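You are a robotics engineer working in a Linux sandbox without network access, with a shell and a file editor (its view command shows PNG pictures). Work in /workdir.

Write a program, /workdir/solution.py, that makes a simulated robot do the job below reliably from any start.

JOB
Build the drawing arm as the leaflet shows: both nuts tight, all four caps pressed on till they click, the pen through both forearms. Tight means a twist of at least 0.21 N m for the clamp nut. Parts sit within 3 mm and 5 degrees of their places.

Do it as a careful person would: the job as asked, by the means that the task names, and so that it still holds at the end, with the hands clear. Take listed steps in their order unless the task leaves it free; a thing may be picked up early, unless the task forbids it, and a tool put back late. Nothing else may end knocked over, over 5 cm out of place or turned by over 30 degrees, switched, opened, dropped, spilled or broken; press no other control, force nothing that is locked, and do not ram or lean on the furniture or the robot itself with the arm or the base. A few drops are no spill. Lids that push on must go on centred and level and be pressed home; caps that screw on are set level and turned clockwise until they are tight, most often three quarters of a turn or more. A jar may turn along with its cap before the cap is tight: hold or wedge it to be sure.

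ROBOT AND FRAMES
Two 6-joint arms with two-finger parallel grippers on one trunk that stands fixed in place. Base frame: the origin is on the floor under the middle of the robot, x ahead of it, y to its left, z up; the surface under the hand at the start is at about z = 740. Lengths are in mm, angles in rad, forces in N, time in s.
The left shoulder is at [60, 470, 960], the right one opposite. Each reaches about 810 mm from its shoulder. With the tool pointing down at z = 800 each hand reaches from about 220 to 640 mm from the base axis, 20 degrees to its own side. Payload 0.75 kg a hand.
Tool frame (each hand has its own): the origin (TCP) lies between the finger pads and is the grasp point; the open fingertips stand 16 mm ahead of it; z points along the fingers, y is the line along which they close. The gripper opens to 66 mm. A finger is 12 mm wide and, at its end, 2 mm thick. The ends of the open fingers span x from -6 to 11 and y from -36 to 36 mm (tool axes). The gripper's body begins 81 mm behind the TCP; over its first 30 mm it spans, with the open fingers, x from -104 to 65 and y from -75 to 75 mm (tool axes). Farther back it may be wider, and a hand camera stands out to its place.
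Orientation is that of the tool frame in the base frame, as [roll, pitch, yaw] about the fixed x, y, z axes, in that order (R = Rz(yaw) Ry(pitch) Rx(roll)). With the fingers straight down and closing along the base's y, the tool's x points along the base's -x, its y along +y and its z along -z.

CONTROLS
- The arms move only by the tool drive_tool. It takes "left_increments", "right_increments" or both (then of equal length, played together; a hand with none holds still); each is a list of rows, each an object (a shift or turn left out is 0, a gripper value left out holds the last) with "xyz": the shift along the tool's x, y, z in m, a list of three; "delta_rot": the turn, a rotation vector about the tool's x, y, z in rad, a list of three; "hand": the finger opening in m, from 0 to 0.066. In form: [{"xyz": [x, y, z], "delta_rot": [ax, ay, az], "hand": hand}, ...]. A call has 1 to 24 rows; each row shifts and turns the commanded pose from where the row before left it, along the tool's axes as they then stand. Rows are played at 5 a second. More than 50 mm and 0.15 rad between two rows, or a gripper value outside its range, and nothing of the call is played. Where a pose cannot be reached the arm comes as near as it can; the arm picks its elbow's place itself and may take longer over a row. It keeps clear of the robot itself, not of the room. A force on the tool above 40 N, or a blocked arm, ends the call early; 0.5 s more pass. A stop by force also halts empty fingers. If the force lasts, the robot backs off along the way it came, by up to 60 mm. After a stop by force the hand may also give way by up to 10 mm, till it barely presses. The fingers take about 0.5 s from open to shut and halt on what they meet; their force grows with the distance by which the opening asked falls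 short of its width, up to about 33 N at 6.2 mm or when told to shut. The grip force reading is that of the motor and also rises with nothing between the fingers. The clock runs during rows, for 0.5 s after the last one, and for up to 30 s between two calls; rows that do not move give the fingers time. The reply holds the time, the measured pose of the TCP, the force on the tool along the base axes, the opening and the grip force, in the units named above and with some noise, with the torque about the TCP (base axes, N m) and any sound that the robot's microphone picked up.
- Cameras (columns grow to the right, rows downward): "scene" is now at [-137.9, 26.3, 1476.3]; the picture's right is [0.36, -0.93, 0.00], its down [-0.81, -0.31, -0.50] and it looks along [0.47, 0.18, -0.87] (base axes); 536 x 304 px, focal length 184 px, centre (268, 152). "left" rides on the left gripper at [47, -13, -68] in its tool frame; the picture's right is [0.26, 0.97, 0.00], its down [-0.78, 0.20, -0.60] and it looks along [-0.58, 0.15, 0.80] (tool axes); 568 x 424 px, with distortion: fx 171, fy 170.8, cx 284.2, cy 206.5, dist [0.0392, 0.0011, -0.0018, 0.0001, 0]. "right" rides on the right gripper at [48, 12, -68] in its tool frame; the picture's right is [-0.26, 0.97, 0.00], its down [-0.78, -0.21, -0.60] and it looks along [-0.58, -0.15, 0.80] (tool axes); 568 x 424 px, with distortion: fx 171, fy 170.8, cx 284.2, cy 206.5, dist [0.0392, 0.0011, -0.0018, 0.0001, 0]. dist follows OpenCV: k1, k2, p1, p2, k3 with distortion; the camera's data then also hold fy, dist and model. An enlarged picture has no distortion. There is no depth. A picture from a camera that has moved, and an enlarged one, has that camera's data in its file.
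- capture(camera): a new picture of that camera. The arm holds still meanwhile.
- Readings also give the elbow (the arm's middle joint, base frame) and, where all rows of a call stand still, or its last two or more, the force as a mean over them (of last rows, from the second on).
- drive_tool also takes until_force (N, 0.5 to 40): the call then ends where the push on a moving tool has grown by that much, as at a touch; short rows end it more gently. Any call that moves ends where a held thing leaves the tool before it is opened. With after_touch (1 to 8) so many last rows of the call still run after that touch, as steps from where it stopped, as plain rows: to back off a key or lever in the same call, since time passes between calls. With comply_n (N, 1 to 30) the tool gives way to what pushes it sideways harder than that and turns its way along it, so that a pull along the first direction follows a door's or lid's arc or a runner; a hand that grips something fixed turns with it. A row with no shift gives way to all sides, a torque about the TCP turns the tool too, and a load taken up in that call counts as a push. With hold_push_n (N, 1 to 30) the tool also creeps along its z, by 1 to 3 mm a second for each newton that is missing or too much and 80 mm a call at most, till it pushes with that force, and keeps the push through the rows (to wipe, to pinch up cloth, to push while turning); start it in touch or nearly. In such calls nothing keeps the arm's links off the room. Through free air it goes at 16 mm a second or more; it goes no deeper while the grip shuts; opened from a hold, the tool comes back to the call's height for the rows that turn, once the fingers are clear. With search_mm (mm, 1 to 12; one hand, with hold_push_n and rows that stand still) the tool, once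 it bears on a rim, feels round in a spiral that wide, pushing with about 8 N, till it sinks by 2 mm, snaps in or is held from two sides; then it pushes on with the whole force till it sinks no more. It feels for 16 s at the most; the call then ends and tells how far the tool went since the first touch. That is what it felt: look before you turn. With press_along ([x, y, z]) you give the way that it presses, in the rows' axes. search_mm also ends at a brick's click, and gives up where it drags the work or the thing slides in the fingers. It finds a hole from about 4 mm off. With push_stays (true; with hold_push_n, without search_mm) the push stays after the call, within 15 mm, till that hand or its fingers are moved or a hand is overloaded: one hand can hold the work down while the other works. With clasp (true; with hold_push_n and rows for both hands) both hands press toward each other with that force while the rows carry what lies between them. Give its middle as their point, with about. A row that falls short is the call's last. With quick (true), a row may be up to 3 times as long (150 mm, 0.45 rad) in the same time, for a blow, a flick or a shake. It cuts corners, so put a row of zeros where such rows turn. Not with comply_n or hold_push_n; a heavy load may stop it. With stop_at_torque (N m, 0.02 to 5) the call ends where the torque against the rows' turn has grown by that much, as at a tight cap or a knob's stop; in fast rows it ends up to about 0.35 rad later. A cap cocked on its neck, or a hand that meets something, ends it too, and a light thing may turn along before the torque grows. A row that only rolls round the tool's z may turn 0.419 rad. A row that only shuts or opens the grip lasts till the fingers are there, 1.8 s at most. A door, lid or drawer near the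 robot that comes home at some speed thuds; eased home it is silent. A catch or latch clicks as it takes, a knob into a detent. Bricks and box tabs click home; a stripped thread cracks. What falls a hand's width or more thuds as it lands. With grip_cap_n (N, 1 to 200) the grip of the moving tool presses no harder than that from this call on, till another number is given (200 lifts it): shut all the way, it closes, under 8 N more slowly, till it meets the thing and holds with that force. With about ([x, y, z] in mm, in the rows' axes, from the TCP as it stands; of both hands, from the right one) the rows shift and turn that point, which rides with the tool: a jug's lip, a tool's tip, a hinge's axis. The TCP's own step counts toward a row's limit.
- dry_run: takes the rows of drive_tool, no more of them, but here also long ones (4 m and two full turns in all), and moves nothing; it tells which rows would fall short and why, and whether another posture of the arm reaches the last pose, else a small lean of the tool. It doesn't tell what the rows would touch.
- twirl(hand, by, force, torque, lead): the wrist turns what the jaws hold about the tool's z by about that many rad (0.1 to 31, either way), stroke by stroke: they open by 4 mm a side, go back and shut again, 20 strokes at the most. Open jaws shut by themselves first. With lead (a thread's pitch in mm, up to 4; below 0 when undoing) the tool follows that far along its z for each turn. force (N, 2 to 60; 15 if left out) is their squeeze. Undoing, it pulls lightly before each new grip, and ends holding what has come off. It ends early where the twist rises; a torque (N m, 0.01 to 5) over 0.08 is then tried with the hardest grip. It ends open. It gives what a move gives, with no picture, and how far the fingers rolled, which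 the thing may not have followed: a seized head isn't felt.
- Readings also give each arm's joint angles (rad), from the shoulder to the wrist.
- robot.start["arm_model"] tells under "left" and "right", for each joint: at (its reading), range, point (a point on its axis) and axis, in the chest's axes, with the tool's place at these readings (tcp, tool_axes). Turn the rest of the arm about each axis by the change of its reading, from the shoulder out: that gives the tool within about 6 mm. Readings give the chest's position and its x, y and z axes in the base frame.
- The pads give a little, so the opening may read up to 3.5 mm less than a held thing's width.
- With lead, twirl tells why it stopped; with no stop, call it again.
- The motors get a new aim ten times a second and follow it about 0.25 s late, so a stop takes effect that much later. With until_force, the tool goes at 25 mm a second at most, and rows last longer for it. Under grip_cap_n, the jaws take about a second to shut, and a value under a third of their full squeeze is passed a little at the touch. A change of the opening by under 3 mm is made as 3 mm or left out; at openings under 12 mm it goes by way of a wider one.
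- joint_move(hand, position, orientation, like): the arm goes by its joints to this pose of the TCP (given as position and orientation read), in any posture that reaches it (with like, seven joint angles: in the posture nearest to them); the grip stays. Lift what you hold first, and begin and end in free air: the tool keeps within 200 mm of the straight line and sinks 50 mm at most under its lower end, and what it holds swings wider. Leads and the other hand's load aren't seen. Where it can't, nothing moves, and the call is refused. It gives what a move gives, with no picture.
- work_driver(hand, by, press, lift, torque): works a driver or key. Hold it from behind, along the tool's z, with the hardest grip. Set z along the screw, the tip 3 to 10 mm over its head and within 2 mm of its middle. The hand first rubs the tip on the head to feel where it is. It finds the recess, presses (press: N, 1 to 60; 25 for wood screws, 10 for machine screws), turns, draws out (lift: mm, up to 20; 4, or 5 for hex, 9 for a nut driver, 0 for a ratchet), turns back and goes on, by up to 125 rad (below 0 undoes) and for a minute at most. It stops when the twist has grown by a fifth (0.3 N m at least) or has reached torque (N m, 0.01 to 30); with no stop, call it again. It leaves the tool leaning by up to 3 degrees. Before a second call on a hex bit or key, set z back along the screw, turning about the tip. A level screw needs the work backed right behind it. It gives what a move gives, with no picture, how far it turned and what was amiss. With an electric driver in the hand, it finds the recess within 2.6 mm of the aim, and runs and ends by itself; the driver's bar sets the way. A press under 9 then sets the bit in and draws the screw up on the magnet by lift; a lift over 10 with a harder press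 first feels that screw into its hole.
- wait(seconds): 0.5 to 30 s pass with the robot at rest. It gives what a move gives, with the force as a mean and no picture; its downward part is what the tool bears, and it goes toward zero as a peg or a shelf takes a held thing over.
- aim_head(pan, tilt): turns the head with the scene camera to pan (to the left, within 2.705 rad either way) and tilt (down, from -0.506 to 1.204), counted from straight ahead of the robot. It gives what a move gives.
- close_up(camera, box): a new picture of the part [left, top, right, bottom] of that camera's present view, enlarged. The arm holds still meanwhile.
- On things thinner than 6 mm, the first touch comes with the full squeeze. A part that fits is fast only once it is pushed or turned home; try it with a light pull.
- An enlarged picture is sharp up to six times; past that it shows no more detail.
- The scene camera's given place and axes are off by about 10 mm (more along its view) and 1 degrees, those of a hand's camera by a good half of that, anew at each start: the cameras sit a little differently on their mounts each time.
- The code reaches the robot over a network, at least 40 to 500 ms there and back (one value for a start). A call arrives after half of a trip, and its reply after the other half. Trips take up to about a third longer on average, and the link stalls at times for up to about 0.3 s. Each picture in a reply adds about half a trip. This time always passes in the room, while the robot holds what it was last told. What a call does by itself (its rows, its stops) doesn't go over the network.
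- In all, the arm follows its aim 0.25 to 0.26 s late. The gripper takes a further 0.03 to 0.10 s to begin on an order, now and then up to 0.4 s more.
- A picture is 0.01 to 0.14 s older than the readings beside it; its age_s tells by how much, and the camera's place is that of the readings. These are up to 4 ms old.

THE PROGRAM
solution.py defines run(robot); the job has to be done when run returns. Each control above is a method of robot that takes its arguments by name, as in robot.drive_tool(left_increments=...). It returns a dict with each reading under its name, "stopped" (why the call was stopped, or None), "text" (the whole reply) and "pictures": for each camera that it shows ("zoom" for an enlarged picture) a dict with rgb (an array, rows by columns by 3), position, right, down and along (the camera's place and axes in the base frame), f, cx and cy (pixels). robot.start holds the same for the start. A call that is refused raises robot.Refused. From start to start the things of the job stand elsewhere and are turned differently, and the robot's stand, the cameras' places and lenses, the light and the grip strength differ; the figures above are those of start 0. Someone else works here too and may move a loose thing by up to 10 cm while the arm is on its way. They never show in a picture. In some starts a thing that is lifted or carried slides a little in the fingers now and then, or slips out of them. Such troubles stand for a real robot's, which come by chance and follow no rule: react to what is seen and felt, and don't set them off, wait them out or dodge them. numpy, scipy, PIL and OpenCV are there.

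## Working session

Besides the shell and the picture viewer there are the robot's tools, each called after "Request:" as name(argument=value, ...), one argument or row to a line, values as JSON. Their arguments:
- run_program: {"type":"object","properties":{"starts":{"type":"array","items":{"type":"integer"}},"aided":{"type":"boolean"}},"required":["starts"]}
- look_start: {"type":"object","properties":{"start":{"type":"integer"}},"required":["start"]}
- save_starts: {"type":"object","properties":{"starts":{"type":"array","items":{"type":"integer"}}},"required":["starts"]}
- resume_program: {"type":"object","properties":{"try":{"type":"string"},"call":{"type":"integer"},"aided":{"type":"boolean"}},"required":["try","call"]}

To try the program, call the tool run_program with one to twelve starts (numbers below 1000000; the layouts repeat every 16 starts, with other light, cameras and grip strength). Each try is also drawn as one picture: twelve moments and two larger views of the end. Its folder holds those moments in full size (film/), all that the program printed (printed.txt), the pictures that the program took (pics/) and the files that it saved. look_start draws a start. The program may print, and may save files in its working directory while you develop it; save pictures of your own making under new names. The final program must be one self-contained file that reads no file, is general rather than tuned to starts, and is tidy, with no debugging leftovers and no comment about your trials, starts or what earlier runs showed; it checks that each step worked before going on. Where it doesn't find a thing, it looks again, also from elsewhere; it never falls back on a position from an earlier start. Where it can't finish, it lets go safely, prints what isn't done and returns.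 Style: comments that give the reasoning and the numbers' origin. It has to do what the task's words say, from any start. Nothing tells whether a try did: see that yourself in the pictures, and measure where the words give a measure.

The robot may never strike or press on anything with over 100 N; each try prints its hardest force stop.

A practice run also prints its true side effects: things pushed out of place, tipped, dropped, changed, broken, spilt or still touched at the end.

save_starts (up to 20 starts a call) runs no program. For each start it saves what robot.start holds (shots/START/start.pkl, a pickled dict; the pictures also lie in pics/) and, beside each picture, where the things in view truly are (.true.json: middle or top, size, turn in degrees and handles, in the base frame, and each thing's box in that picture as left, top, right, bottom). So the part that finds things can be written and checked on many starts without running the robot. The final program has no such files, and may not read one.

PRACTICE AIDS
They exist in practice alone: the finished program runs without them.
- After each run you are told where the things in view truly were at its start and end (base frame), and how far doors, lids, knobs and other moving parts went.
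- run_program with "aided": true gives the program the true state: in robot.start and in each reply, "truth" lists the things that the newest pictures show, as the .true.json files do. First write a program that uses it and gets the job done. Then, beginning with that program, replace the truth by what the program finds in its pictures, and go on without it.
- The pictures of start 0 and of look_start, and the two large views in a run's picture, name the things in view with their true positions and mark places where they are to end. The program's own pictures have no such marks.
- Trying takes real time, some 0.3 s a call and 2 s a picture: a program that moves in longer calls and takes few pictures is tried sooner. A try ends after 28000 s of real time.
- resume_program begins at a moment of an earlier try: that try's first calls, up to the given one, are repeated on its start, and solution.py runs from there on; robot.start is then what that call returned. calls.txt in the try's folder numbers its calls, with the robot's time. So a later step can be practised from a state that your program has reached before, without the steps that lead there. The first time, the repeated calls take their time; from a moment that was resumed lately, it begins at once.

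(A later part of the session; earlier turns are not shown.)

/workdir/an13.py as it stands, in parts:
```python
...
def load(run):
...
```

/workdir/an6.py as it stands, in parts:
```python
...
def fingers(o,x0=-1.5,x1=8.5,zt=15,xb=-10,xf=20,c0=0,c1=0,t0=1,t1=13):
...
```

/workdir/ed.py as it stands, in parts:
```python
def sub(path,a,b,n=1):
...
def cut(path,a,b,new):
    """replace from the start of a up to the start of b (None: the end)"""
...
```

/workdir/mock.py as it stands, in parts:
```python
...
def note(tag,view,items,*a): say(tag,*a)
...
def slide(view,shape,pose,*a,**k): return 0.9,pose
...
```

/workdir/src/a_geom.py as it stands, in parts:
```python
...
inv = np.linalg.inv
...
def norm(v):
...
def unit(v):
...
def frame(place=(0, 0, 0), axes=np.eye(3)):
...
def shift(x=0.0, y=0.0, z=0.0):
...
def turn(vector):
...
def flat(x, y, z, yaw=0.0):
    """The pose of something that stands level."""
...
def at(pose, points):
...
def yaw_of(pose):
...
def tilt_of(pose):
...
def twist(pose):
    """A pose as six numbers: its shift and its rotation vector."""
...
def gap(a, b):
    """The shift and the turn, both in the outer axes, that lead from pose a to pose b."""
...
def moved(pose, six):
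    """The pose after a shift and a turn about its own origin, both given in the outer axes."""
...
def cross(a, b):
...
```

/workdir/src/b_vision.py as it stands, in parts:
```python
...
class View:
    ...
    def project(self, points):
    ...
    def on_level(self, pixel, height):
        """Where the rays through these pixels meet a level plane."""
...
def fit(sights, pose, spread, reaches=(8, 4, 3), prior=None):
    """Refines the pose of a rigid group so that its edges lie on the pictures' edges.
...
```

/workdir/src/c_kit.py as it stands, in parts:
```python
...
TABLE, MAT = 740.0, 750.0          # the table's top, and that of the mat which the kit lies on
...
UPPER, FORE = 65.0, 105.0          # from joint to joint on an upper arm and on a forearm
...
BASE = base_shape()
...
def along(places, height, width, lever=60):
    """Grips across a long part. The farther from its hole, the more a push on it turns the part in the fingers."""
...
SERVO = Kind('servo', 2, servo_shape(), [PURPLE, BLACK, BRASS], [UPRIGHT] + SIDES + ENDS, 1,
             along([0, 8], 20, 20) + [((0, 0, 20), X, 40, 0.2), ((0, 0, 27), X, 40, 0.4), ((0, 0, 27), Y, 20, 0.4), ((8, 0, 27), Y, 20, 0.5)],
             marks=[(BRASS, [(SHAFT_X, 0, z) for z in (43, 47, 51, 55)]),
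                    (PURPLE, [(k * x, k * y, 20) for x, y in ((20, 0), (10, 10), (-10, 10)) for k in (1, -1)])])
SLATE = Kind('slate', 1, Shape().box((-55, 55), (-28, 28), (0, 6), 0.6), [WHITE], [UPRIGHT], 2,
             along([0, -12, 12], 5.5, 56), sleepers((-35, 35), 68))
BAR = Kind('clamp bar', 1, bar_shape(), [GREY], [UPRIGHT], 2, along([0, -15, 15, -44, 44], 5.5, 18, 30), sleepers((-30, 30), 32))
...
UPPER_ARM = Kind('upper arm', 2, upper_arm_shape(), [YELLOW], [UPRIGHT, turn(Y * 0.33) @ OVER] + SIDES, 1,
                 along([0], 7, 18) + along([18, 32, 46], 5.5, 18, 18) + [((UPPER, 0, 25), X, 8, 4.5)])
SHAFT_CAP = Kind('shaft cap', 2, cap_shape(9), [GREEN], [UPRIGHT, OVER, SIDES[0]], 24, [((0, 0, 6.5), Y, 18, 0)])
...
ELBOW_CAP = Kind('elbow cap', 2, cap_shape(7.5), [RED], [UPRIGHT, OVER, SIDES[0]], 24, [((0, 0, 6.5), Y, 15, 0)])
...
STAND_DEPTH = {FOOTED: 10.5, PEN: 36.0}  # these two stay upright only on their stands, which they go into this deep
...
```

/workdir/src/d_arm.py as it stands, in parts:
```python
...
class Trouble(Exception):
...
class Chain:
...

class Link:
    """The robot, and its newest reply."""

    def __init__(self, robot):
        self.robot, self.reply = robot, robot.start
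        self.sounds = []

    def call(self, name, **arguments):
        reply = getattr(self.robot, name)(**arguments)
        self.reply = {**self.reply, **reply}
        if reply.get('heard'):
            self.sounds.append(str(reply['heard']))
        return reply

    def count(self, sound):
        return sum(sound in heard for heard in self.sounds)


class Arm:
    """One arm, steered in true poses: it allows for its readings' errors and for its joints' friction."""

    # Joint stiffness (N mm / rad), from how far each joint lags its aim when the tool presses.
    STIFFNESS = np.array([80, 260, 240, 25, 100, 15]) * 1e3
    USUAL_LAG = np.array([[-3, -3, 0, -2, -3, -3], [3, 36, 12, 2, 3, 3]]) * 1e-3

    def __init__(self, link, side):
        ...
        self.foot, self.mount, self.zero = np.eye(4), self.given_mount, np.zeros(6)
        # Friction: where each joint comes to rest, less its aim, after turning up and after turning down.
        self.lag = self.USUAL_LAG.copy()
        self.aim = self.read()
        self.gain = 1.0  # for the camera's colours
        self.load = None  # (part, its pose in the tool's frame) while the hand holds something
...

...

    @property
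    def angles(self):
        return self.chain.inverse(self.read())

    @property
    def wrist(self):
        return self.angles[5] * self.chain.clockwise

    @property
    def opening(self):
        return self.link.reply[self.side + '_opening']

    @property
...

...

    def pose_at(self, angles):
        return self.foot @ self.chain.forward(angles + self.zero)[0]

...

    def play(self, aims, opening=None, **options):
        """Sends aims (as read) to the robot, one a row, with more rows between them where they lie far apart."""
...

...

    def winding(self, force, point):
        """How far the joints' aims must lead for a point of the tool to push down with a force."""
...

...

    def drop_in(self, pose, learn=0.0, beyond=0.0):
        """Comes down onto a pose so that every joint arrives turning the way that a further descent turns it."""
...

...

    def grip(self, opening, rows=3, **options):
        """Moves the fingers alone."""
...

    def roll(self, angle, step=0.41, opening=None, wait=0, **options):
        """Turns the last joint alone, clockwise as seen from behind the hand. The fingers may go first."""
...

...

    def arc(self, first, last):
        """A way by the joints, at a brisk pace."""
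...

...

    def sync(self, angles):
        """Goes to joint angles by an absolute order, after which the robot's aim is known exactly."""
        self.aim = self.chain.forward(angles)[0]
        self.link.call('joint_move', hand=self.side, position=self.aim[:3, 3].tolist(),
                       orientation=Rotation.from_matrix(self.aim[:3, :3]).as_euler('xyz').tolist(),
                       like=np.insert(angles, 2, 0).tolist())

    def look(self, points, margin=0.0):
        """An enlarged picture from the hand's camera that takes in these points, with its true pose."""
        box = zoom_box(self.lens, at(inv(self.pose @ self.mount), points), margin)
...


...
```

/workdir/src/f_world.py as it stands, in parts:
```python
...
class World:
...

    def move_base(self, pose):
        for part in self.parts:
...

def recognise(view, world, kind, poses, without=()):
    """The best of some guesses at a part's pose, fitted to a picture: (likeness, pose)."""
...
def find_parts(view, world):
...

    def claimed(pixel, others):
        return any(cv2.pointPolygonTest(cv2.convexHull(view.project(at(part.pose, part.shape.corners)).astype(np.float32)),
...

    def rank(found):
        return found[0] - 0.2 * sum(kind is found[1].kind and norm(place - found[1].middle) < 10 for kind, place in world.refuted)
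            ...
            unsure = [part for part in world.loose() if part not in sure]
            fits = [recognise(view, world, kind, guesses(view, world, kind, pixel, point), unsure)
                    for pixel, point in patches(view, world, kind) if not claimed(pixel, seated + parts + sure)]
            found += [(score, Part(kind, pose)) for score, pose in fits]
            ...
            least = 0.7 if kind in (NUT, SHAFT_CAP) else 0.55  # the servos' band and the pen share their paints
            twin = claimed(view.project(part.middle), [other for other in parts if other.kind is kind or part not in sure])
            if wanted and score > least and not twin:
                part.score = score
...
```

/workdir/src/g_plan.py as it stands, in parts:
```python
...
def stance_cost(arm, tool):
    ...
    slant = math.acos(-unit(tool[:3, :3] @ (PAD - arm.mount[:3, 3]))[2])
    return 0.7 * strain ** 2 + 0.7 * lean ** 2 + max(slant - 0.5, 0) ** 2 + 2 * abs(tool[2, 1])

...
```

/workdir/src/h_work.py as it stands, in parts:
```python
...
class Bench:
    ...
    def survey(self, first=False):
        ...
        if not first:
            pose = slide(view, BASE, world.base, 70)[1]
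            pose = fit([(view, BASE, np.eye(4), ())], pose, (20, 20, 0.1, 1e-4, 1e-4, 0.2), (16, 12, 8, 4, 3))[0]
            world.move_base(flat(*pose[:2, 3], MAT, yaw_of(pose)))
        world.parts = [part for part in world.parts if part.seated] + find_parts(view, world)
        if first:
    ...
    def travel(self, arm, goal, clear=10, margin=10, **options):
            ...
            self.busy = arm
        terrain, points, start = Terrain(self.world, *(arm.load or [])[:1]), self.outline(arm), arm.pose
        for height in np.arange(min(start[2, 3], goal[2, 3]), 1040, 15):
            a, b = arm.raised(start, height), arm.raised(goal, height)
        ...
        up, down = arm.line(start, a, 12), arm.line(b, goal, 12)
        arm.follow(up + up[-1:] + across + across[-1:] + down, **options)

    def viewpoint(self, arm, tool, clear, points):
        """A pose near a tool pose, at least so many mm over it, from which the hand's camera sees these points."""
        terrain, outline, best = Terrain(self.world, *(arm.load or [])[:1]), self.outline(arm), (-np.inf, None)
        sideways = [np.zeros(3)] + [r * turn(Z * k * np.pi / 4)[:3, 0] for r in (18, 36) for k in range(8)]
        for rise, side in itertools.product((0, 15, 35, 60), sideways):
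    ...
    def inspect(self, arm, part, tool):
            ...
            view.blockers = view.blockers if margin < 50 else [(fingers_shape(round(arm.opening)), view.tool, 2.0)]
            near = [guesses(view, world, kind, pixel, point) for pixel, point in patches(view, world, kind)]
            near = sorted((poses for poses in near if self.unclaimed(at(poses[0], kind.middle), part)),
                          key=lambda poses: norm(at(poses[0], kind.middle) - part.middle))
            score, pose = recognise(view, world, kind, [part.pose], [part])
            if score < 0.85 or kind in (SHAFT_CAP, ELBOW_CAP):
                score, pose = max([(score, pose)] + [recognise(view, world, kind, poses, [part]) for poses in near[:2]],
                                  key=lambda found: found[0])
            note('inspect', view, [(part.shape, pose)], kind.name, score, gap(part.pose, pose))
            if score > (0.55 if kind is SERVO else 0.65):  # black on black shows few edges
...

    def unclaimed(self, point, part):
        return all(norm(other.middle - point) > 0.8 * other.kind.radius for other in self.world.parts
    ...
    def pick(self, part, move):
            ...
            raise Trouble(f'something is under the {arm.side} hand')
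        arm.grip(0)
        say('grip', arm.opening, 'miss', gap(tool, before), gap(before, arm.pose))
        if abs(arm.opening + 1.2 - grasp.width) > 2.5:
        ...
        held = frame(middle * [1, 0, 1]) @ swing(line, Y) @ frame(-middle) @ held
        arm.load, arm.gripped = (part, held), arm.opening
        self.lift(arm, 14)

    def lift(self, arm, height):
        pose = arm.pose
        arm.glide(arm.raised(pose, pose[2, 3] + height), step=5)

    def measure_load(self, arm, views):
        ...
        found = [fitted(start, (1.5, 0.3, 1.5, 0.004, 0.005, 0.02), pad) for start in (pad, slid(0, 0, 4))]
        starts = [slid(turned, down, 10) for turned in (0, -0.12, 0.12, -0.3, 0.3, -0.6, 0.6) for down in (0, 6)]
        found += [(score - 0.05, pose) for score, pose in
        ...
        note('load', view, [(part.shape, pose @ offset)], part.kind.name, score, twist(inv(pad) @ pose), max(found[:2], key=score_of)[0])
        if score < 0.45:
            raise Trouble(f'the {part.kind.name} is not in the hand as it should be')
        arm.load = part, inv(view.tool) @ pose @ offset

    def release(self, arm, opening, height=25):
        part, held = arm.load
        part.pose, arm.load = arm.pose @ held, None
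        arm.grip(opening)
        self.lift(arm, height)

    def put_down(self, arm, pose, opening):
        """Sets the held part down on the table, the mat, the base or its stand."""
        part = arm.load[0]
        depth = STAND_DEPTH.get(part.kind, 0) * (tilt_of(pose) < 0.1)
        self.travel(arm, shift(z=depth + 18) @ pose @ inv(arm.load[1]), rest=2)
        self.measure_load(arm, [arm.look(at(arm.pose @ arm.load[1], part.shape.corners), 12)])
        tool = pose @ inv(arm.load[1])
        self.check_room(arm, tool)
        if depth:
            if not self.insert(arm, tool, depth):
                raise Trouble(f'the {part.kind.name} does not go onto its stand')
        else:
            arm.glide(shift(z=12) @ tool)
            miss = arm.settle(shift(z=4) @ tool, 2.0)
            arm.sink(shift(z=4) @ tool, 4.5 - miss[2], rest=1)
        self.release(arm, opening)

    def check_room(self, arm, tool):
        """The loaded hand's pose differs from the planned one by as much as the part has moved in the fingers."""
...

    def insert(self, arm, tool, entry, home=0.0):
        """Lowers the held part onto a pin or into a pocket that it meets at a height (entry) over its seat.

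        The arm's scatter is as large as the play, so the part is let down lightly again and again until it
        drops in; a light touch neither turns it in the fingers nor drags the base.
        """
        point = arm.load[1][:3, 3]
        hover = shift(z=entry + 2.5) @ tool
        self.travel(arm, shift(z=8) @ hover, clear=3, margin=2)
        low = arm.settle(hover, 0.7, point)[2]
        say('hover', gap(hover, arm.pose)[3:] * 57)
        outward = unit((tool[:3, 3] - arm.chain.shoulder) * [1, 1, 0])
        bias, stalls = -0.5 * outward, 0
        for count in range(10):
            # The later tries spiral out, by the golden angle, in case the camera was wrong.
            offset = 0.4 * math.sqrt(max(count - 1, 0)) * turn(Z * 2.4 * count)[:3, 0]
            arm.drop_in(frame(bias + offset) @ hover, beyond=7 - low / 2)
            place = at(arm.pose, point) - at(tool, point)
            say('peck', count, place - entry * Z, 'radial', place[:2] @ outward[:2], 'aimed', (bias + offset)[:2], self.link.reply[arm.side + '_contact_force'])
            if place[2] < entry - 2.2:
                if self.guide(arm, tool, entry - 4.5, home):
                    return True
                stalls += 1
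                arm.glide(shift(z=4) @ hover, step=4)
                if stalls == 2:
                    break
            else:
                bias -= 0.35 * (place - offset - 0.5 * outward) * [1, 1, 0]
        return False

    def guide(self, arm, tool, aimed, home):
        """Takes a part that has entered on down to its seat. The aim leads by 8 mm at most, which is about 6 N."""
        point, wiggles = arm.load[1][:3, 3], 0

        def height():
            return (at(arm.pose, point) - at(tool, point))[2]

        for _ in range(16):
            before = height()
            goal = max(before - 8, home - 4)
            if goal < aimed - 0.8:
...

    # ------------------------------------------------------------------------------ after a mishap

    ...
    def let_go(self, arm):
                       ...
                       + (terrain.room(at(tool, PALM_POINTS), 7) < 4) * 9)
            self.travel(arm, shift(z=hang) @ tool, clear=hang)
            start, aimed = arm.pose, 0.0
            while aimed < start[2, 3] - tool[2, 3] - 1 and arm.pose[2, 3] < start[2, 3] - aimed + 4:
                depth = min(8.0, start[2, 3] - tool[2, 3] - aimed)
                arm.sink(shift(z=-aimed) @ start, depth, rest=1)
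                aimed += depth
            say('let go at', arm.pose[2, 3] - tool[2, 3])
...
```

```bash
cd /workdir && cp -r src src_025 && cat ed.py && cat > /tmp/e1.py <<'EOF'
from ed import *
P='src/d_arm.py'
cut(P,'class Link:','class Arm:','''class Link:
    """The robot, its newest reply, and what its microphone has heard."""

    def __init__(self, robot):
        self.robot, self.reply = robot, robot.start
        self.calls, self.sounds = 0, []

    def call(self, name, **arguments):
        self.calls += 1
        try:
            reply = getattr(self.robot, name)(**arguments)
        except self.robot.Refused as refusal:
            raise Trouble(f'{name} was refused: {refusal}')
        self.reply = {**self.reply, **reply}
        if reply.get('heard'):
            self.sounds.append(str(reply['heard']))
        return reply

    def count(self, sound):
        return sum(heard.count(sound) for heard in self.sounds)


''')
sub(P,'''    USUAL_LAG = np.array([[-3, -3, 0, -2, -3, -3], [3, 36, 12, 2, 3, 3]]) * 1e-3
''','''    # A joint comes to rest SAG beyond its aim, less FRICTION in the sense that it was turning (rad).
    SAG = np.array([0, 16.5, 6, 0, 0, 0]) * 1e-3
    FRICTION = np.array([3, 19.5, 6, 2, 3, 3]) * 1e-3
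''')
sub(P,'''        # Friction: where each joint comes to rest, less its aim, after turning up and after turning down.
        self.lag = self.USUAL_LAG.copy()
        self.aim = self.read()
''','''        self.aim, self.synced = self.read(), 0  # the commanded pose, and the call at which it was last set outright
        self.bias, self.sense = np.zeros(6), np.zeros(6)  # each joint's learnt extra sag, and how it last turned
        self.idle_pushes = [2.3]  # what the push reads on the way down through free air
''')
sub(P,'''    def pose_at(self, angles):''','''    @property
    def push(self):
        """The downward force that the shoulder's torque tells of; the other joints' friction does not show in it."""
        reply, lever = self.link.reply, self.chain.forward(self.angles)[1][:, 1]
        return float((lever[:3] @ reply[self.side + '_contact_force'] + lever[3:] @ reply[self.side + '_moment'] * 1000) / lever[2])

    @property
    def torque(self):
        """The twist against a clockwise roll, with the joint's own friction (about 0.05 N m)."""
        return float(-np.array(self.link.reply[self.side + '_moment']) @ self.read()[:3, 2])

    def pose_at(self, angles):''')
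cut(P,'    def play(self','    def winding(self','''    def miss(self, pose, point):
        """The shift that would take a point of the tool to where it is in a pose, and the turn about the vertical."""
        return np.r_[at(pose, point) - at(self.pose, point), gap(self.pose, pose)[5]]

    def play(self, aims, opening=None, wait=0, **options):
        """Sends aims (as read) to the robot, one a row, with more rows between them where they lie far apart.

        The fingers start at once; the arm waits for them for so many rows.
        """
        rows, last = [{} for _ in range(wait)], self.aim
        for aim in aims:
            way = gap(last, aim)
            count = int(max(norm(way[:3]) / 48, norm(way[3:]) / 0.145)) + 1
            for pose in [moved(last, way * (k + 1) / count) for k in range(count)]:
                step = twist(inv(last) @ pose)
                rows.append({'xyz': (step[:3] / 1000).tolist(), 'delta_rot': step[3:].tolist()})
                last = pose
        if opening is not None:
            rows[0]['hand'] = float(np.clip(opening, 0, 66)) / 1000
        self.send(rows, last, **options)

    def send(self, rows, last, **options):
        for first in range(0, len(rows), 24):
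            reply = self.link.call('drive_tool', **{self.side + '_increments': rows[first:first + 24]}, **options)
            if reply['stopped'] or 'short by' in reply['text']:
                self.aim = self.read()  # either way the robot has changed its aim
                self.sync(self.angles)
                raise Trouble(f'the {self.side} arm was stopped: {reply["stopped"] or "it fell short"}')
        self.aim = last
        if self.gripped and abs(self.opening - self.gripped) > 2.4:
            raise Trouble(f'the {self.load[0].kind.name} has slipped')

    def aim_for(self, angles, sense):
        """The joints' aims that bring them to rest at these angles, each arriving in the given sense."""
        # The shoulder's friction grows with the weight's lever; its figures hold for a lever of 500 mm.
        scale = np.array([1, np.clip(abs(self.chain.forward(angles)[1][2, 1]) / 500, 0.6, 1.15), 1, 1, 1, 1])
        return angles - self.bias - scale * (self.SAG - sense * self.FRICTION)

    def follow(self, path, rest=1, learn=0.0, **options):
        """Runs through joint angles, aiming each joint past its goal by as much as its friction holds it back."""
        aims, last, self.sense = [], self.angles, np.zeros(6)
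        for angles in path:
            moves = np.abs(angles - last) > 4e-4
            self.sense, last = np.where(moves, np.sign(angles - last), self.sense), np.where(moves, angles, last)
            aims.append(self.chain.forward(self.aim_for(angles, self.sense))[0])
        self.play(aims + aims[-1:] * rest, **options)
        if learn:
            # Near full reach a hair's breadth at the tool is a large turn of the elbow; that teaches nothing.
            lever = self.chain.forward(path[-1])[1] * np.repeat([1, 400], 3)[:, None]
            miss = np.linalg.solve(lever.T @ lever + 40 ** 2 * np.eye(6), lever.T @ lever @ (self.angles - path[-1]))
            self.bias = np.clip(self.bias + learn * np.clip(miss, -0.012, 0.012), -0.03, 0.03)

    def nudge(self, changes, rest=0, **options):
        """Changes the joints' present aims, which keeps whatever allowance for friction they already hold."""
        aim = self.chain.inverse(self.aim)
        aims = [self.chain.forward(aim + change)[0] for change in changes]
        self.play(aims + aims[-1:] * rest, **options)

    def by_wrist(self, point):
        """The matrix of joint turns that move a point of the tool along x and y, and turn it about the vertical.

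        Fine moves are the wrist's: turning the shoulder or the elbow back takes a centimetre of friction first.
        """
        pose, jacobian = self.chain.forward(self.angles)
        lever = jacobian[:3, 3:] + np.cross(jacobian[3:, 3:].T, pose[:3, :3] @ point).T
        return np.vstack([np.zeros((3, 3)), np.linalg.pinv(np.vstack([lever[:2], 100 * jacobian[5, 3:]]), 0.05) * [1, 1, 100]])

    def sink(self, depth, point=PAD, aside=np.zeros(4), step=2.0):
        """Goes on straight down after a drop_in, while the wrist makes up for a miss."""
        pose = self.pose
        changes = np.array(self.line(pose, shift(z=-depth) @ pose, step)) - self.angles_for(pose)
        changes += np.outer(np.linspace(0, 1, len(changes) + 1)[1:], self.by_wrist(point) @ aside[[0, 1, 3]])
        before, self.sense = self.sense, np.where(np.abs(changes[-1]) > 1e-3, np.sign(changes[-1]), self.sense)
        self.nudge(changes + (self.sense - before) * self.FRICTION * [0, 0, 0, 1, 1, 1], rest=1)

    def descend(self, pose, point=PAD):
        """Sinks to a pose in up to three goes, each of which puts right what the last has missed."""
        for share in (0.7, 1, 1):
            miss = self.miss(pose, point)
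            if miss[2] < -1.2 or norm(miss[:2]) > 1.2:
                self.sink(max(-miss[2], 0) * share, point, 0.7 * miss, step=4)
        if self.miss(pose, point)[2] < -4:
            raise Trouble(f'something is under the {self.side} hand')

    def rub(self, point, centre, size, yaw):
        """Rubs a point of the tool about, keeping up its push: quickly to and fro in the direction in which the
        wrist is stiff, and slowly across that, where only a part that already slides will follow."""
        outward = unit((self.pose[:3, 3] - self.chain.shoulder)[:2])
        across = np.array([-outward[1], outward[0]]) * (1 if centre @ [-outward[1], outward[0]] > 0 else -1)
        phases = np.arange(1, 23) / 22 * 2 * np.pi
        ways = [[*(centre + size * (math.sin(4 * phase) * outward + math.sin(phase) * across)), yaw * math.sin(5 * phase)] for phase in phases]
        self.nudge(ways @ self.by_wrist(point).T, rest=2)

''')
cut(P,'    def drop_in(self','    def grip(self','''    def drop_in(self, pose, learn):
        """Comes down onto a pose so that every joint arrives turning the way that a further descent turns it."""
        angles = self.angles_for(pose)
        back = self.angles_for(shift(z=6) @ pose) - angles
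        back = np.where(back < -2e-3, -1, 1) * np.maximum(np.abs(back), [0.004, 0.008, 0.008, 0.006, 0.006, 0.006])
        self.follow([angles + share * back for share in (1.3, 1.3, 1, 0.6, 0.25, 0)], learn=learn)

    def settle(self, pose, tolerance, point=PAD):
        """Drops in until a point of the tool is that near its goal sideways; the arm's scatter is about 0.5 mm."""
        for count, learn in enumerate((0.8, 0.7, 0.5, 0.5, 0.5)):
            self.drop_in(pose, learn)
            miss = self.miss(pose, point)
            if max(norm(miss[:2]), abs(miss[2]) / 2.2, 60 * norm(gap(self.pose, pose)[3:])) < tolerance * (1 + 0.25 * count):
                break
            if count >= 2 and miss[2] < -6:
                raise Trouble(f'something is under the {self.side} hand')
        self.idle_pushes.append(self.push)
        say('settled', count + 1, miss[:3], 'push', self.push, 'bias', self.bias * 1000 / [1, 1, 1, 57.3, 57.3, 57.3])

''')
cut(P,'    def roll(self','    def arc(self','''    def roll(self, angle, step=0.41):
        """Turns the last joint alone, clockwise as seen from behind the hand."""
        count = int(abs(angle) / step) + 1
        self.send([{'delta_rot': [0, 0, angle / count]}] * count + [{}], self.aim @ turn(Z * angle))

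    def wind(self, angle, step, torque):
        """Rolls until the twist has grown by a torque (N m). Returns why it stopped, if it did, and how far it got."""
        before, count = self.wrist, int(angle / step) + 1
        rows = [{'delta_rot': [0, 0, angle / count]}] * count
        stopped = self.link.call('drive_tool', **{self.side + '_increments': rows}, stop_at_torque=torque)['stopped']
        say('wound', self.wrist - before, self.torque, self.opening, str(stopped)[:40])
        if stopped:
            self.sync(self.angles)
        else:
            self.aim = self.aim @ turn(Z * angle)
        return stopped, self.wrist - before

''')
cut(P,'    def sync(self','    def look(self','''    def sync(self, angles):
        """Sets the joints' aims by an absolute order. Steps alone let the robot's aim drift from the one kept here."""
        aim = self.chain.forward(angles)[0]
        self.link.call('joint_move', hand=self.side, position=aim[:3, 3].tolist(),
                       orientation=Rotation.from_matrix(aim[:3, :3]).as_euler('xyz').tolist(),
                       like=np.insert(angles, 2, 0).tolist())
        self.aim, self.synced = aim, self.link.calls

''')
sub('src/c_kit.py','along([0], 7, 18) + along([18, 32, 46], 5.5, 18, 18) + [((UPPER, 0, 25), X, 8, 4.5)])',
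 'along([0], 7, 18) + along([18, 32, 46], 5.5, 18, 13) + [((0, 0, 10.5), Y, 18, 0.15), ((UPPER, 0, 25), X, 8, 4.5)])')
sub('src/g_plan.py','return 0.7 * strain ** 2 + 0.7','return 0.7 * strain ** 2 + 0.8 * strain ** 4 + 0.7')
EOF
python3 /tmp/e1.py 2>&1 || (cp /tmp/e1.py . && python3 e1.py); grep -h " load " runs/025*/log.txt | awk '{k=$3; s=($4 ~ /^[0-9.]+$/)?$4:$5; a[k]=a[k]" "s} END{for(k in a) print k, a[k]}'; grep -h "TROUBLE" runs/025*/log.txt | cut -c1-150
```

```text
def sub(path,a,b,n=1):
    s=open(path).read(); assert s.count(a)>=1,(path,a[:70]); open(path,'w').write(s.replace(a,b) if n==0 else s.replace(a,b,n))
def cut(path,a,b,new):
    """replace from the start of a up to the start of b (None: the end)"""
    s=open(path).read(); i=s.index(a); j=len(s) if b is None else s.index(b,i+1); open(path,'w').write(s[:i]+new+s[j:])
slate  0.94 0.97 0.98 0.97 0.97 0.93 0.94 0.95 0.96 0.96 0.96 0.96 0.93
servo  0.63 0.57 0.89 0.84 0.74 0.74 0.74 0.93 0.74 0.74 0.72 0.75 0.72 0.73 0.70 0.83 0.67 0.68 0.68 0.77 0.68 0.72 0.83 0.68 0.69 0.70 0.81 0.64 0.66 0.68 0.68 0.67
shaft  0.98 0.99 0.91 0.95 0.98 0.99 0.98 0.98 0.97
nut  0.86 0.92 0.88 0.87 0.90 0.88 0.89 0.96 0.95 0.80 0.84 0.77 0.97 0.90 0.86 0.90
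ring  0.97 0.89 0.80 0.81 0.91 0.98 0.95
footed  0.48 0.87
upper  0.99 0.67 0.69 1.00 0.91 0.90 0.97 0.99 0.92 0.92 0.94
clamp  0.84 0.94 0.84 0.90 0.74 0.70 0.70 0.95 0.79
166 TROUBLE fit the slate: the left arm was stopped: stopped in row 6 (left hand): the held thing left the tool; the commanded pose is now the measure
396 TROUBLE run the right nut down: the base is not where it was
546 TROUBLE fit the left upper arm: the base is not where it was
571 TROUBLE fit the left upper arm: something is under the left hand
586 TROUBLE fit the left upper arm: something is under the left hand
601 TROUBLE fit the left upper arm: something is under the left hand
616 TROUBLE fit the left upper arm: something is under the left hand
454 TROUBLE tighten the right nut: the base is not where it was
473 TROUBLE tighten the right nut: the base is not where it was
492 TROUBLE tighten the right nut: the base is not where it was
511 TROUBLE tighten the right nut: the base is not where it was
530 TROUBLE tighten the right nut: the base is not where it was
200 TROUBLE fit the left servo: the left servo is not in its place
257 TROUBLE fit the left servo: the base is not where it was
315 TROUBLE fit the left servo: the left servo is not in its place
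379 TROUBLE fit the slate: the left arm was stopped: stopped in row 17 (left hand): the held thing left the tool; the commanded pose is now the measur
676 TROUBLE tighten the right nut: the base is not where it was
922 TROUBLE fit the footed forearm: the left arm was stopped: stopped in row 7 (left hand): the held thing left the tool; the commanded pose is now th
941 TROUBLE fit the footed forearm: the footed forearm is not where it was
961 TROUBLE fit the footed forearm: the footed forearm is not where it was
981 TROUBLE fit the footed forearm: the footed forearm is not where it was
1001 TROUBLE fit the footed forearm: the footed forearm is not where it was
147 TROUBLE fit the left servo: the left servo does not go on
222 TROUBLE fit the left servo: the left servo is not in its place
297 TROUBLE fit the slate: the slate is not in its place
400 TROUBLE fit the clamp bar: the clamp bar does not go on
539 TROUBLE fit the left nut: the nut has slipped
587 TROUBLE fit the left nut: the left nut is not in its place
624 TROUBLE fit the left nut: the nut is not where it was
655 TROUBLE fit the left nut: the nut is not where it was
686 TROUBLE fit the left nut: the nut is not where it was
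185 TROUBLE fit the left servo: the left servo does not go on
278 TROUBLE fit the left servo: the left servo is not in its place
299 TROUBLE fit the right servo: no way was found to take the servo
316 TROUBLE fit the right servo: no way was found to take the servo
333 TROUBLE fit the right servo: no way was found to take the servo
350 TROUBLE fit the right servo: no way was found to take the servo
367 TROUBLE fit the right servo: no way was found to take the servo
220 TROUBLE fit the slate: the slate does not go on
313 TROUBLE fit the slate: the slate does not go on
372 TROUBLE fit the slate: the left arm was stopped: stopped in row 2 (left hand): the force on the tool passed its limit at 40 N (the readings are fr
529 TROUBLE run the left nut down: the base is not where it was
577 TROUBLE fit the right nut: the nut is not where it was
683 TROUBLE tighten the right nut: the base is not where it was
722 TROUBLE tighten the right nut: the right nut is not tight
746 TROUBLE tighten the right nut: the base is not where it was
1070 TROUBLE fit the left ring: the left ring is not in its place
1084 TROUBLE fit the left ring: the ring is not where it was
1098 TROUBLE fit the left ring: the ring is not where it was
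1112 TROUBLE fit the left ring: the ring is not where it was
1125 TROUBLE fit the left ring: the ring is not where it was
```

```bash
cd /workdir && grep -c "def rub" src/d_arm.py && cat > e2.py <<'EOF'
from ed import *
P='src/h_work.py'
sub(P,'''            pose = slide(view, BASE, world.base, 70)[1]
            pose = fit([(view, BASE, np.eye(4), ())], pose, (20, 20, 0.1, 1e-4, 1e-4, 0.2), (16, 12, 8, 4, 3))[0]
            world.move_base(flat(*pose[:2, 3], MAT, yaw_of(pose)))
''','''            world.move_base(max((slide(view, BASE, world.base @ turn(Z * yaw), 115) for yaw in np.arange(-14, 15) * 0.05), key=score_of)[1])
            pose = fit([(view, BASE, np.eye(4), world.riders())], world.base, (20, 20, 0.1, 1e-4, 1e-4, 0.2), (16, 12, 8, 4, 3))[0]
            note('survey', view, [(BASE, pose)], pose[:2, 3], np.degrees(yaw_of(pose)))
            world.move_base(flat(*pose[:2, 3], MAT, yaw_of(pose)))
''')
sub(P,'''        terrain, points, start = Terrain(self.world, *(arm.load or [])[:1]), self.outline(arm), arm.pose
''','''        if self.link.calls > arm.synced + 25 and not arm.load:
            arm.sync(arm.chain.inverse(arm.aim))
        terrain, points, start = Terrain(self.world, *(arm.load or [])[:1]), self.outline(arm), arm.pose
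''')
sub(P,'''        arm.follow(up + up[-1:] + across + across[-1:] + down, **options)
''','''        arm.follow(up + up[-1:] + across + across[-1:] + down, **options)
        if (np.abs(arm.angles - down[-1]) > [0.012, 0.03, 0.04, 0.02, 0.02, 0.02]).any():  # far more than friction explains
            say('resync', (arm.angles - down[-1]) * 1000 / [1, 1, 1, 57.3, 57.3, 57.3], arm.bias * 1000 / [1, 1, 1, 57.3, 57.3, 57.3])
            arm.bias = np.zeros(6)
            arm.sync(arm.aim_for(down[-1], 0))
''')
sub(P,'''            near = [guesses(view, world, kind, pixel, point) for pixel, point in patches(view, world, kind)]
            near = sorted((poses for poses in near if self.unclaimed(at(poses[0], kind.middle), part)),
                          key=lambda poses: norm(at(poses[0], kind.middle) - part.middle))
            score, pose = recognise(view, world, kind, [part.pose], [part])
            if score < 0.85 or kind in (SHAFT_CAP, ELBOW_CAP):
                score, pose = max([(score, pose)] + [recognise(view, world, kind, poses, [part]) for poses in near[:2]],
                                  key=lambda found: found[0])
''','''            near = sorted((patch for patch in patches(view, world, kind) if not claimed(view, patch[0], world.akin(part))),
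                          key=lambda patch: norm(patch[0] - view.project(part.middle)))
            score, pose = recognise(view, world, kind, [part.pose], [part])
            if score < 0.85 or kind in (SHAFT_CAP, ELBOW_CAP):
                score, pose = max([(score, pose)] + [identify(view, world, kind, *patch, [part]) for patch in near[:2]], key=score_of)
''')
cut(P,'    def unclaimed(self','        arm.grip(0)\n','''    def take(self, move):
        """Closes the hand on a part."""
        arm, grasp, tool, part = move.arm, move.grasp, move.take.tool, move.part
        above = np.clip(at(part.pose, part.shape.corners)[:, 2].max() - at(tool, PAD)[2], 0, 12) + 9
        self.travel(arm, shift(z=above + 8) @ tool, opening=move.take.opening)
        arm.settle(shift(z=above) @ tool, 1.4)
        arm.descend(tool)
        before = arm.pose
''')
sub(P,'''    def take(self, move):
        """Closes the hand on a part."""
        arm, grasp, tool, part = move.arm, move.grasp, move.take.tool, move.part''','''    def take(self, part, move):
        """Closes the hand on a part."""
        arm, grasp, tool = move.arm, move.grasp, move.take.tool''')
sub(P,'''        arm.load, arm.gripped = (part, held), arm.opening
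        self.lift(arm, 14)

    def lift(self, arm, height):
        pose = arm.pose
        arm.glide(arm.raised(pose, pose[2, 3] + height), step=5)
''','''        arm.load, arm.gripped = (part, held), arm.opening

    def lift(self, arm, height, **options):
        pose = arm.pose
        arm.glide(arm.raised(pose, pose[2, 3] + height), step=5, **options)
''')
sub(P,"for turned in (0, -0.12, 0.12, -0.3, 0.3, -0.6, 0.6) for down in (0, 6)]","for turned in (0, -0.12, 0.12, -0.3, 0.3, -0.5, 0.5, -0.75, 0.75, -1, 1) for down in (0, 6)]")
sub(P,"        if score < 0.45:\n","        if score < (0.45 if part.kind is SERVO else 0.58):\n")
cut(P,'    def release(self','    def check_room','''    def release(self, arm, opening, height=25):
        part, held = arm.load
        part.pose, arm.load, arm.gripped = arm.pose @ held, None, None
        self.lift(arm, height, opening=opening, wait=4)

    def put_down(self, arm, pose, opening):
        """Sets the held part down on the table, the mat, the base or its stand."""
        part = arm.load[0]
        depth = STAND_DEPTH.get(part.kind, 0) * (tilt_of(pose) < 0.1)
        self.travel(arm, shift(z=depth + 18) @ pose @ inv(arm.load[1]), rest=2)
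        self.measure_load(arm, [arm.look(at(arm.pose @ arm.load[1], part.shape.corners), 12)])
        tool = pose @ inv(arm.load[1])
        self.check_room(arm, tool)
        if depth:
            if not self.insert(arm, tool, depth):
                raise Trouble(f'the {part.kind.name} does not go onto its stand')
        else:
            arm.settle(shift(z=7) @ tool, 2.5)
            arm.descend(shift(z=-1) @ tool)
        self.release(arm, opening)

''')
cut(P,'    def insert(self','    # ------------------------------------------------------------------------------ after a mishap','''    def insert(self, arm, tool, entry, home=0.0):
        """Lowers the held part onto a pin or into a pocket that it meets at a height (entry) over its seat.

        The arm's scatter is as large as the play, so the part often lands on the rim; it is then rubbed
        about until it drops in. A light touch neither turns it in the fingers nor drags the base.
        """
        kind, point = arm.load[0].kind, arm.load[1][:3, 3]
        self.travel(arm, shift(z=entry + 15) @ tool, clear=3, margin=2)
        arm.settle(shift(z=entry + 7) @ tool, 1.2, point)
        for size in (2.3, 2.3, 3.5, 3.5, None):
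            if self.feel_down(arm, shift(z=home) @ tool, point, entry - home) < 1.8:
                return True
            miss = arm.miss(tool, point)
            if size:
                arm.rub(point, miss[:2] * (-miss[2] > entry - 1.5), size, 0.02 if kind in (SERVO, SLATE, BAR) else 0.045)
                say('rubbed', -arm.miss(tool, point)[:3], arm.push)
        # It may be home after all, and have slid in the fingers.
        self.measure_load(arm, [arm.look(at(arm.pose @ arm.load[1], kind.shape.corners), 8)])
        return at(arm.pose, arm.load[1][:3, 3])[2] - at(tool, point)[2] < home + 1.8

    def feel_down(self, arm, tool, point, free=np.inf):
        """Sinks toward a pose by small steps until something holds the hand up. Returns how high over the pose.

        Down to the height free nothing can touch yet, and the wrist keeps putting the aim right.
        """
        idle, lag, miss = np.median(arm.idle_pushes), 0.0, arm.miss(tool, point)
        for _ in range(40):
            height = -miss[2]
            # Through free air the push reads within 2 N of its usual value, and the hand lags by a millimetre.
            if height < 0.7 or arm.push > idle + (1 if lag > 2.2 else 3.2):
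                break
            depth = min(height - free + 3 if free + 1 < height < free + 4 else 4, height + 1.5)
            arm.sink(depth, point, 0.6 * miss * (height > free + 1))
            miss = arm.miss(tool, point)
            short = depth - (height + miss[2])
            lag = 0.0 if short < 1 else lag + short
            say('sunk', -miss[:3], 'lag', lag, 'push', arm.push - idle)
        return -miss[2]

''')
cut(P,'            self.travel(arm, shift(z=hang) @ tool, clear=hang)',None,'''            self.travel(arm, shift(z=hang) @ tool, clear=hang)
            arm.drop_in(shift(z=hang - 6) @ tool, 0.5)
            say('let go at', self.feel_down(arm, tool, PAD))
        arm.load = None
        self.lift(arm, 40, opening=min(arm.opening + 12, 66), wait=4, grip_cap_n=200)
''')

P='src/f_world.py'
sub(P,'''    def move_base(self, pose):''','''    def akin(self, part):
        """The other parts that have a part's paint."""
        return [other for other in self.parts if other is not part and other.kind.paints[0] == part.kind.paints[0]]

    def riders(self):
        """The parts on the base, as things that hide it."""
        return [(part.shape, part.pose, 1.0) for part in self.parts if part.seated]

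    def move_base(self, pose):''')
sub(P,'''def recognise(view, world, kind, poses, without=()):''','''def propped(view, terrain, kind, pixel, point):
    """How a part may lie on or against other things with that point behind a pixel: tilted until it is lowest."""
    body = kind.shape.edges[::len(kind.shape.edges) // 70, :3] - point
    spots = view.on_level(pixel, np.arange(TABLE, MAT + 110, 1.5)[:, None])

    def dropped(axes, near):
        """Where along the line of sight it meets the ground, nearest to a given place: (its middle's height, place, axes)."""
        points = (spots[:, None] + body @ axes.T).reshape(-1, 3)
        free = (points[:, 2] > terrain.under(points, 0) - 0.8).reshape(len(spots), -1).all(1)
        stops = np.r_[np.flatnonzero(free[1:] & ~free[:-1]) + 1, len(spots) - 1 if not free[-1] else free.argmax()]
        place = stops[np.abs(stops - near).argmin()]
        return spots[place, 2] + axes[2] @ (kind.middle - point), place, axes

    poses = []
    for rest in kind.rests:
        for yaw in np.arange(0, 2 * np.pi / (kind.fold if abs(rest[2, 2]) > 0.99 else 1), np.pi / 12):
            for found in {found[1]: found for found in (dropped((turn(Z * yaw) @ rest)[:3, :3], near) for near in (0, len(spots)))}.values():
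                poses.append(frame(spots[found[1]] - found[2] @ point, found[2]))
                for step in (0.4, 0.2, 0.1, 0.05):
                    tilts = [step * np.array([x, y, 0]) for x in (0, -1, 1) for y in (0, -1, 1)]
                    found = min((dropped(turn(tilt)[:3, :3] @ found[2], found[1]) for tilt in tilts), key=score_of)
                poses.append(frame(spots[found[1]] - found[2] @ point, found[2]))
    return poses


def identify(view, world, kind, pixel, point, without=()):
    """The likeliest pose of a part that shows as a patch: (likeness, pose)."""
    found = [recognise(view, world, kind, guesses(view, world, kind, pixel, point), without)]
    if found[0][0] < 0.85 and world.parts:  # it may have fallen onto something
        poses = propped(view, Terrain(world, *without), kind, pixel, point)
        blockers = world.blockers(at(poses[0], kind.middle), *without)
        slid = sorted((slide(view, kind.shape, pose, 5 + 0.3 * kind.radius, blockers) for pose in poses), key=score_of)
        for _, pose in slid[-8:]:
            pose = refine([view], kind, pose, blockers, 3, 0.2, (16, 12, 8, 4, 3))
            found.append((likeness(view, kind, pose, blockers) - world.oddness(kind, pose) - 0.04, pose))
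    return max(found, key=score_of)


def claimed(view, pixel, parts):
    """Whether a pixel shows one of these parts."""
    return any(cv2.pointPolygonTest(cv2.convexHull(view.project(at(part.pose, part.shape.corners)).astype(np.float32)),
                                    tuple(pixel), True) > -2 for part in parts)


def recognise(view, world, kind, poses, without=()):''')
cut(P,'    def claimed(pixel, others):','    def rank(found)','')
sub(P,'''            fits = [recognise(view, world, kind, guesses(view, world, kind, pixel, point), unsure)
                    for pixel, point in patches(view, world, kind) if not claimed(pixel, seated + parts + sure)]''','''            fits = [identify(view, world, kind, pixel, point, unsure)
                    for pixel, point in patches(view, world, kind) if not claimed(view, pixel, seated + parts + sure)]''')
sub(P,"twin = claimed(view.project(part.middle), [","twin = claimed(view, view.project(part.middle), [")
sub(P,"if wanted and score > least and not twin:","if wanted and rank((score, part)) > least and not twin:")
EOF
python3 e2.py
```

```text
1
```

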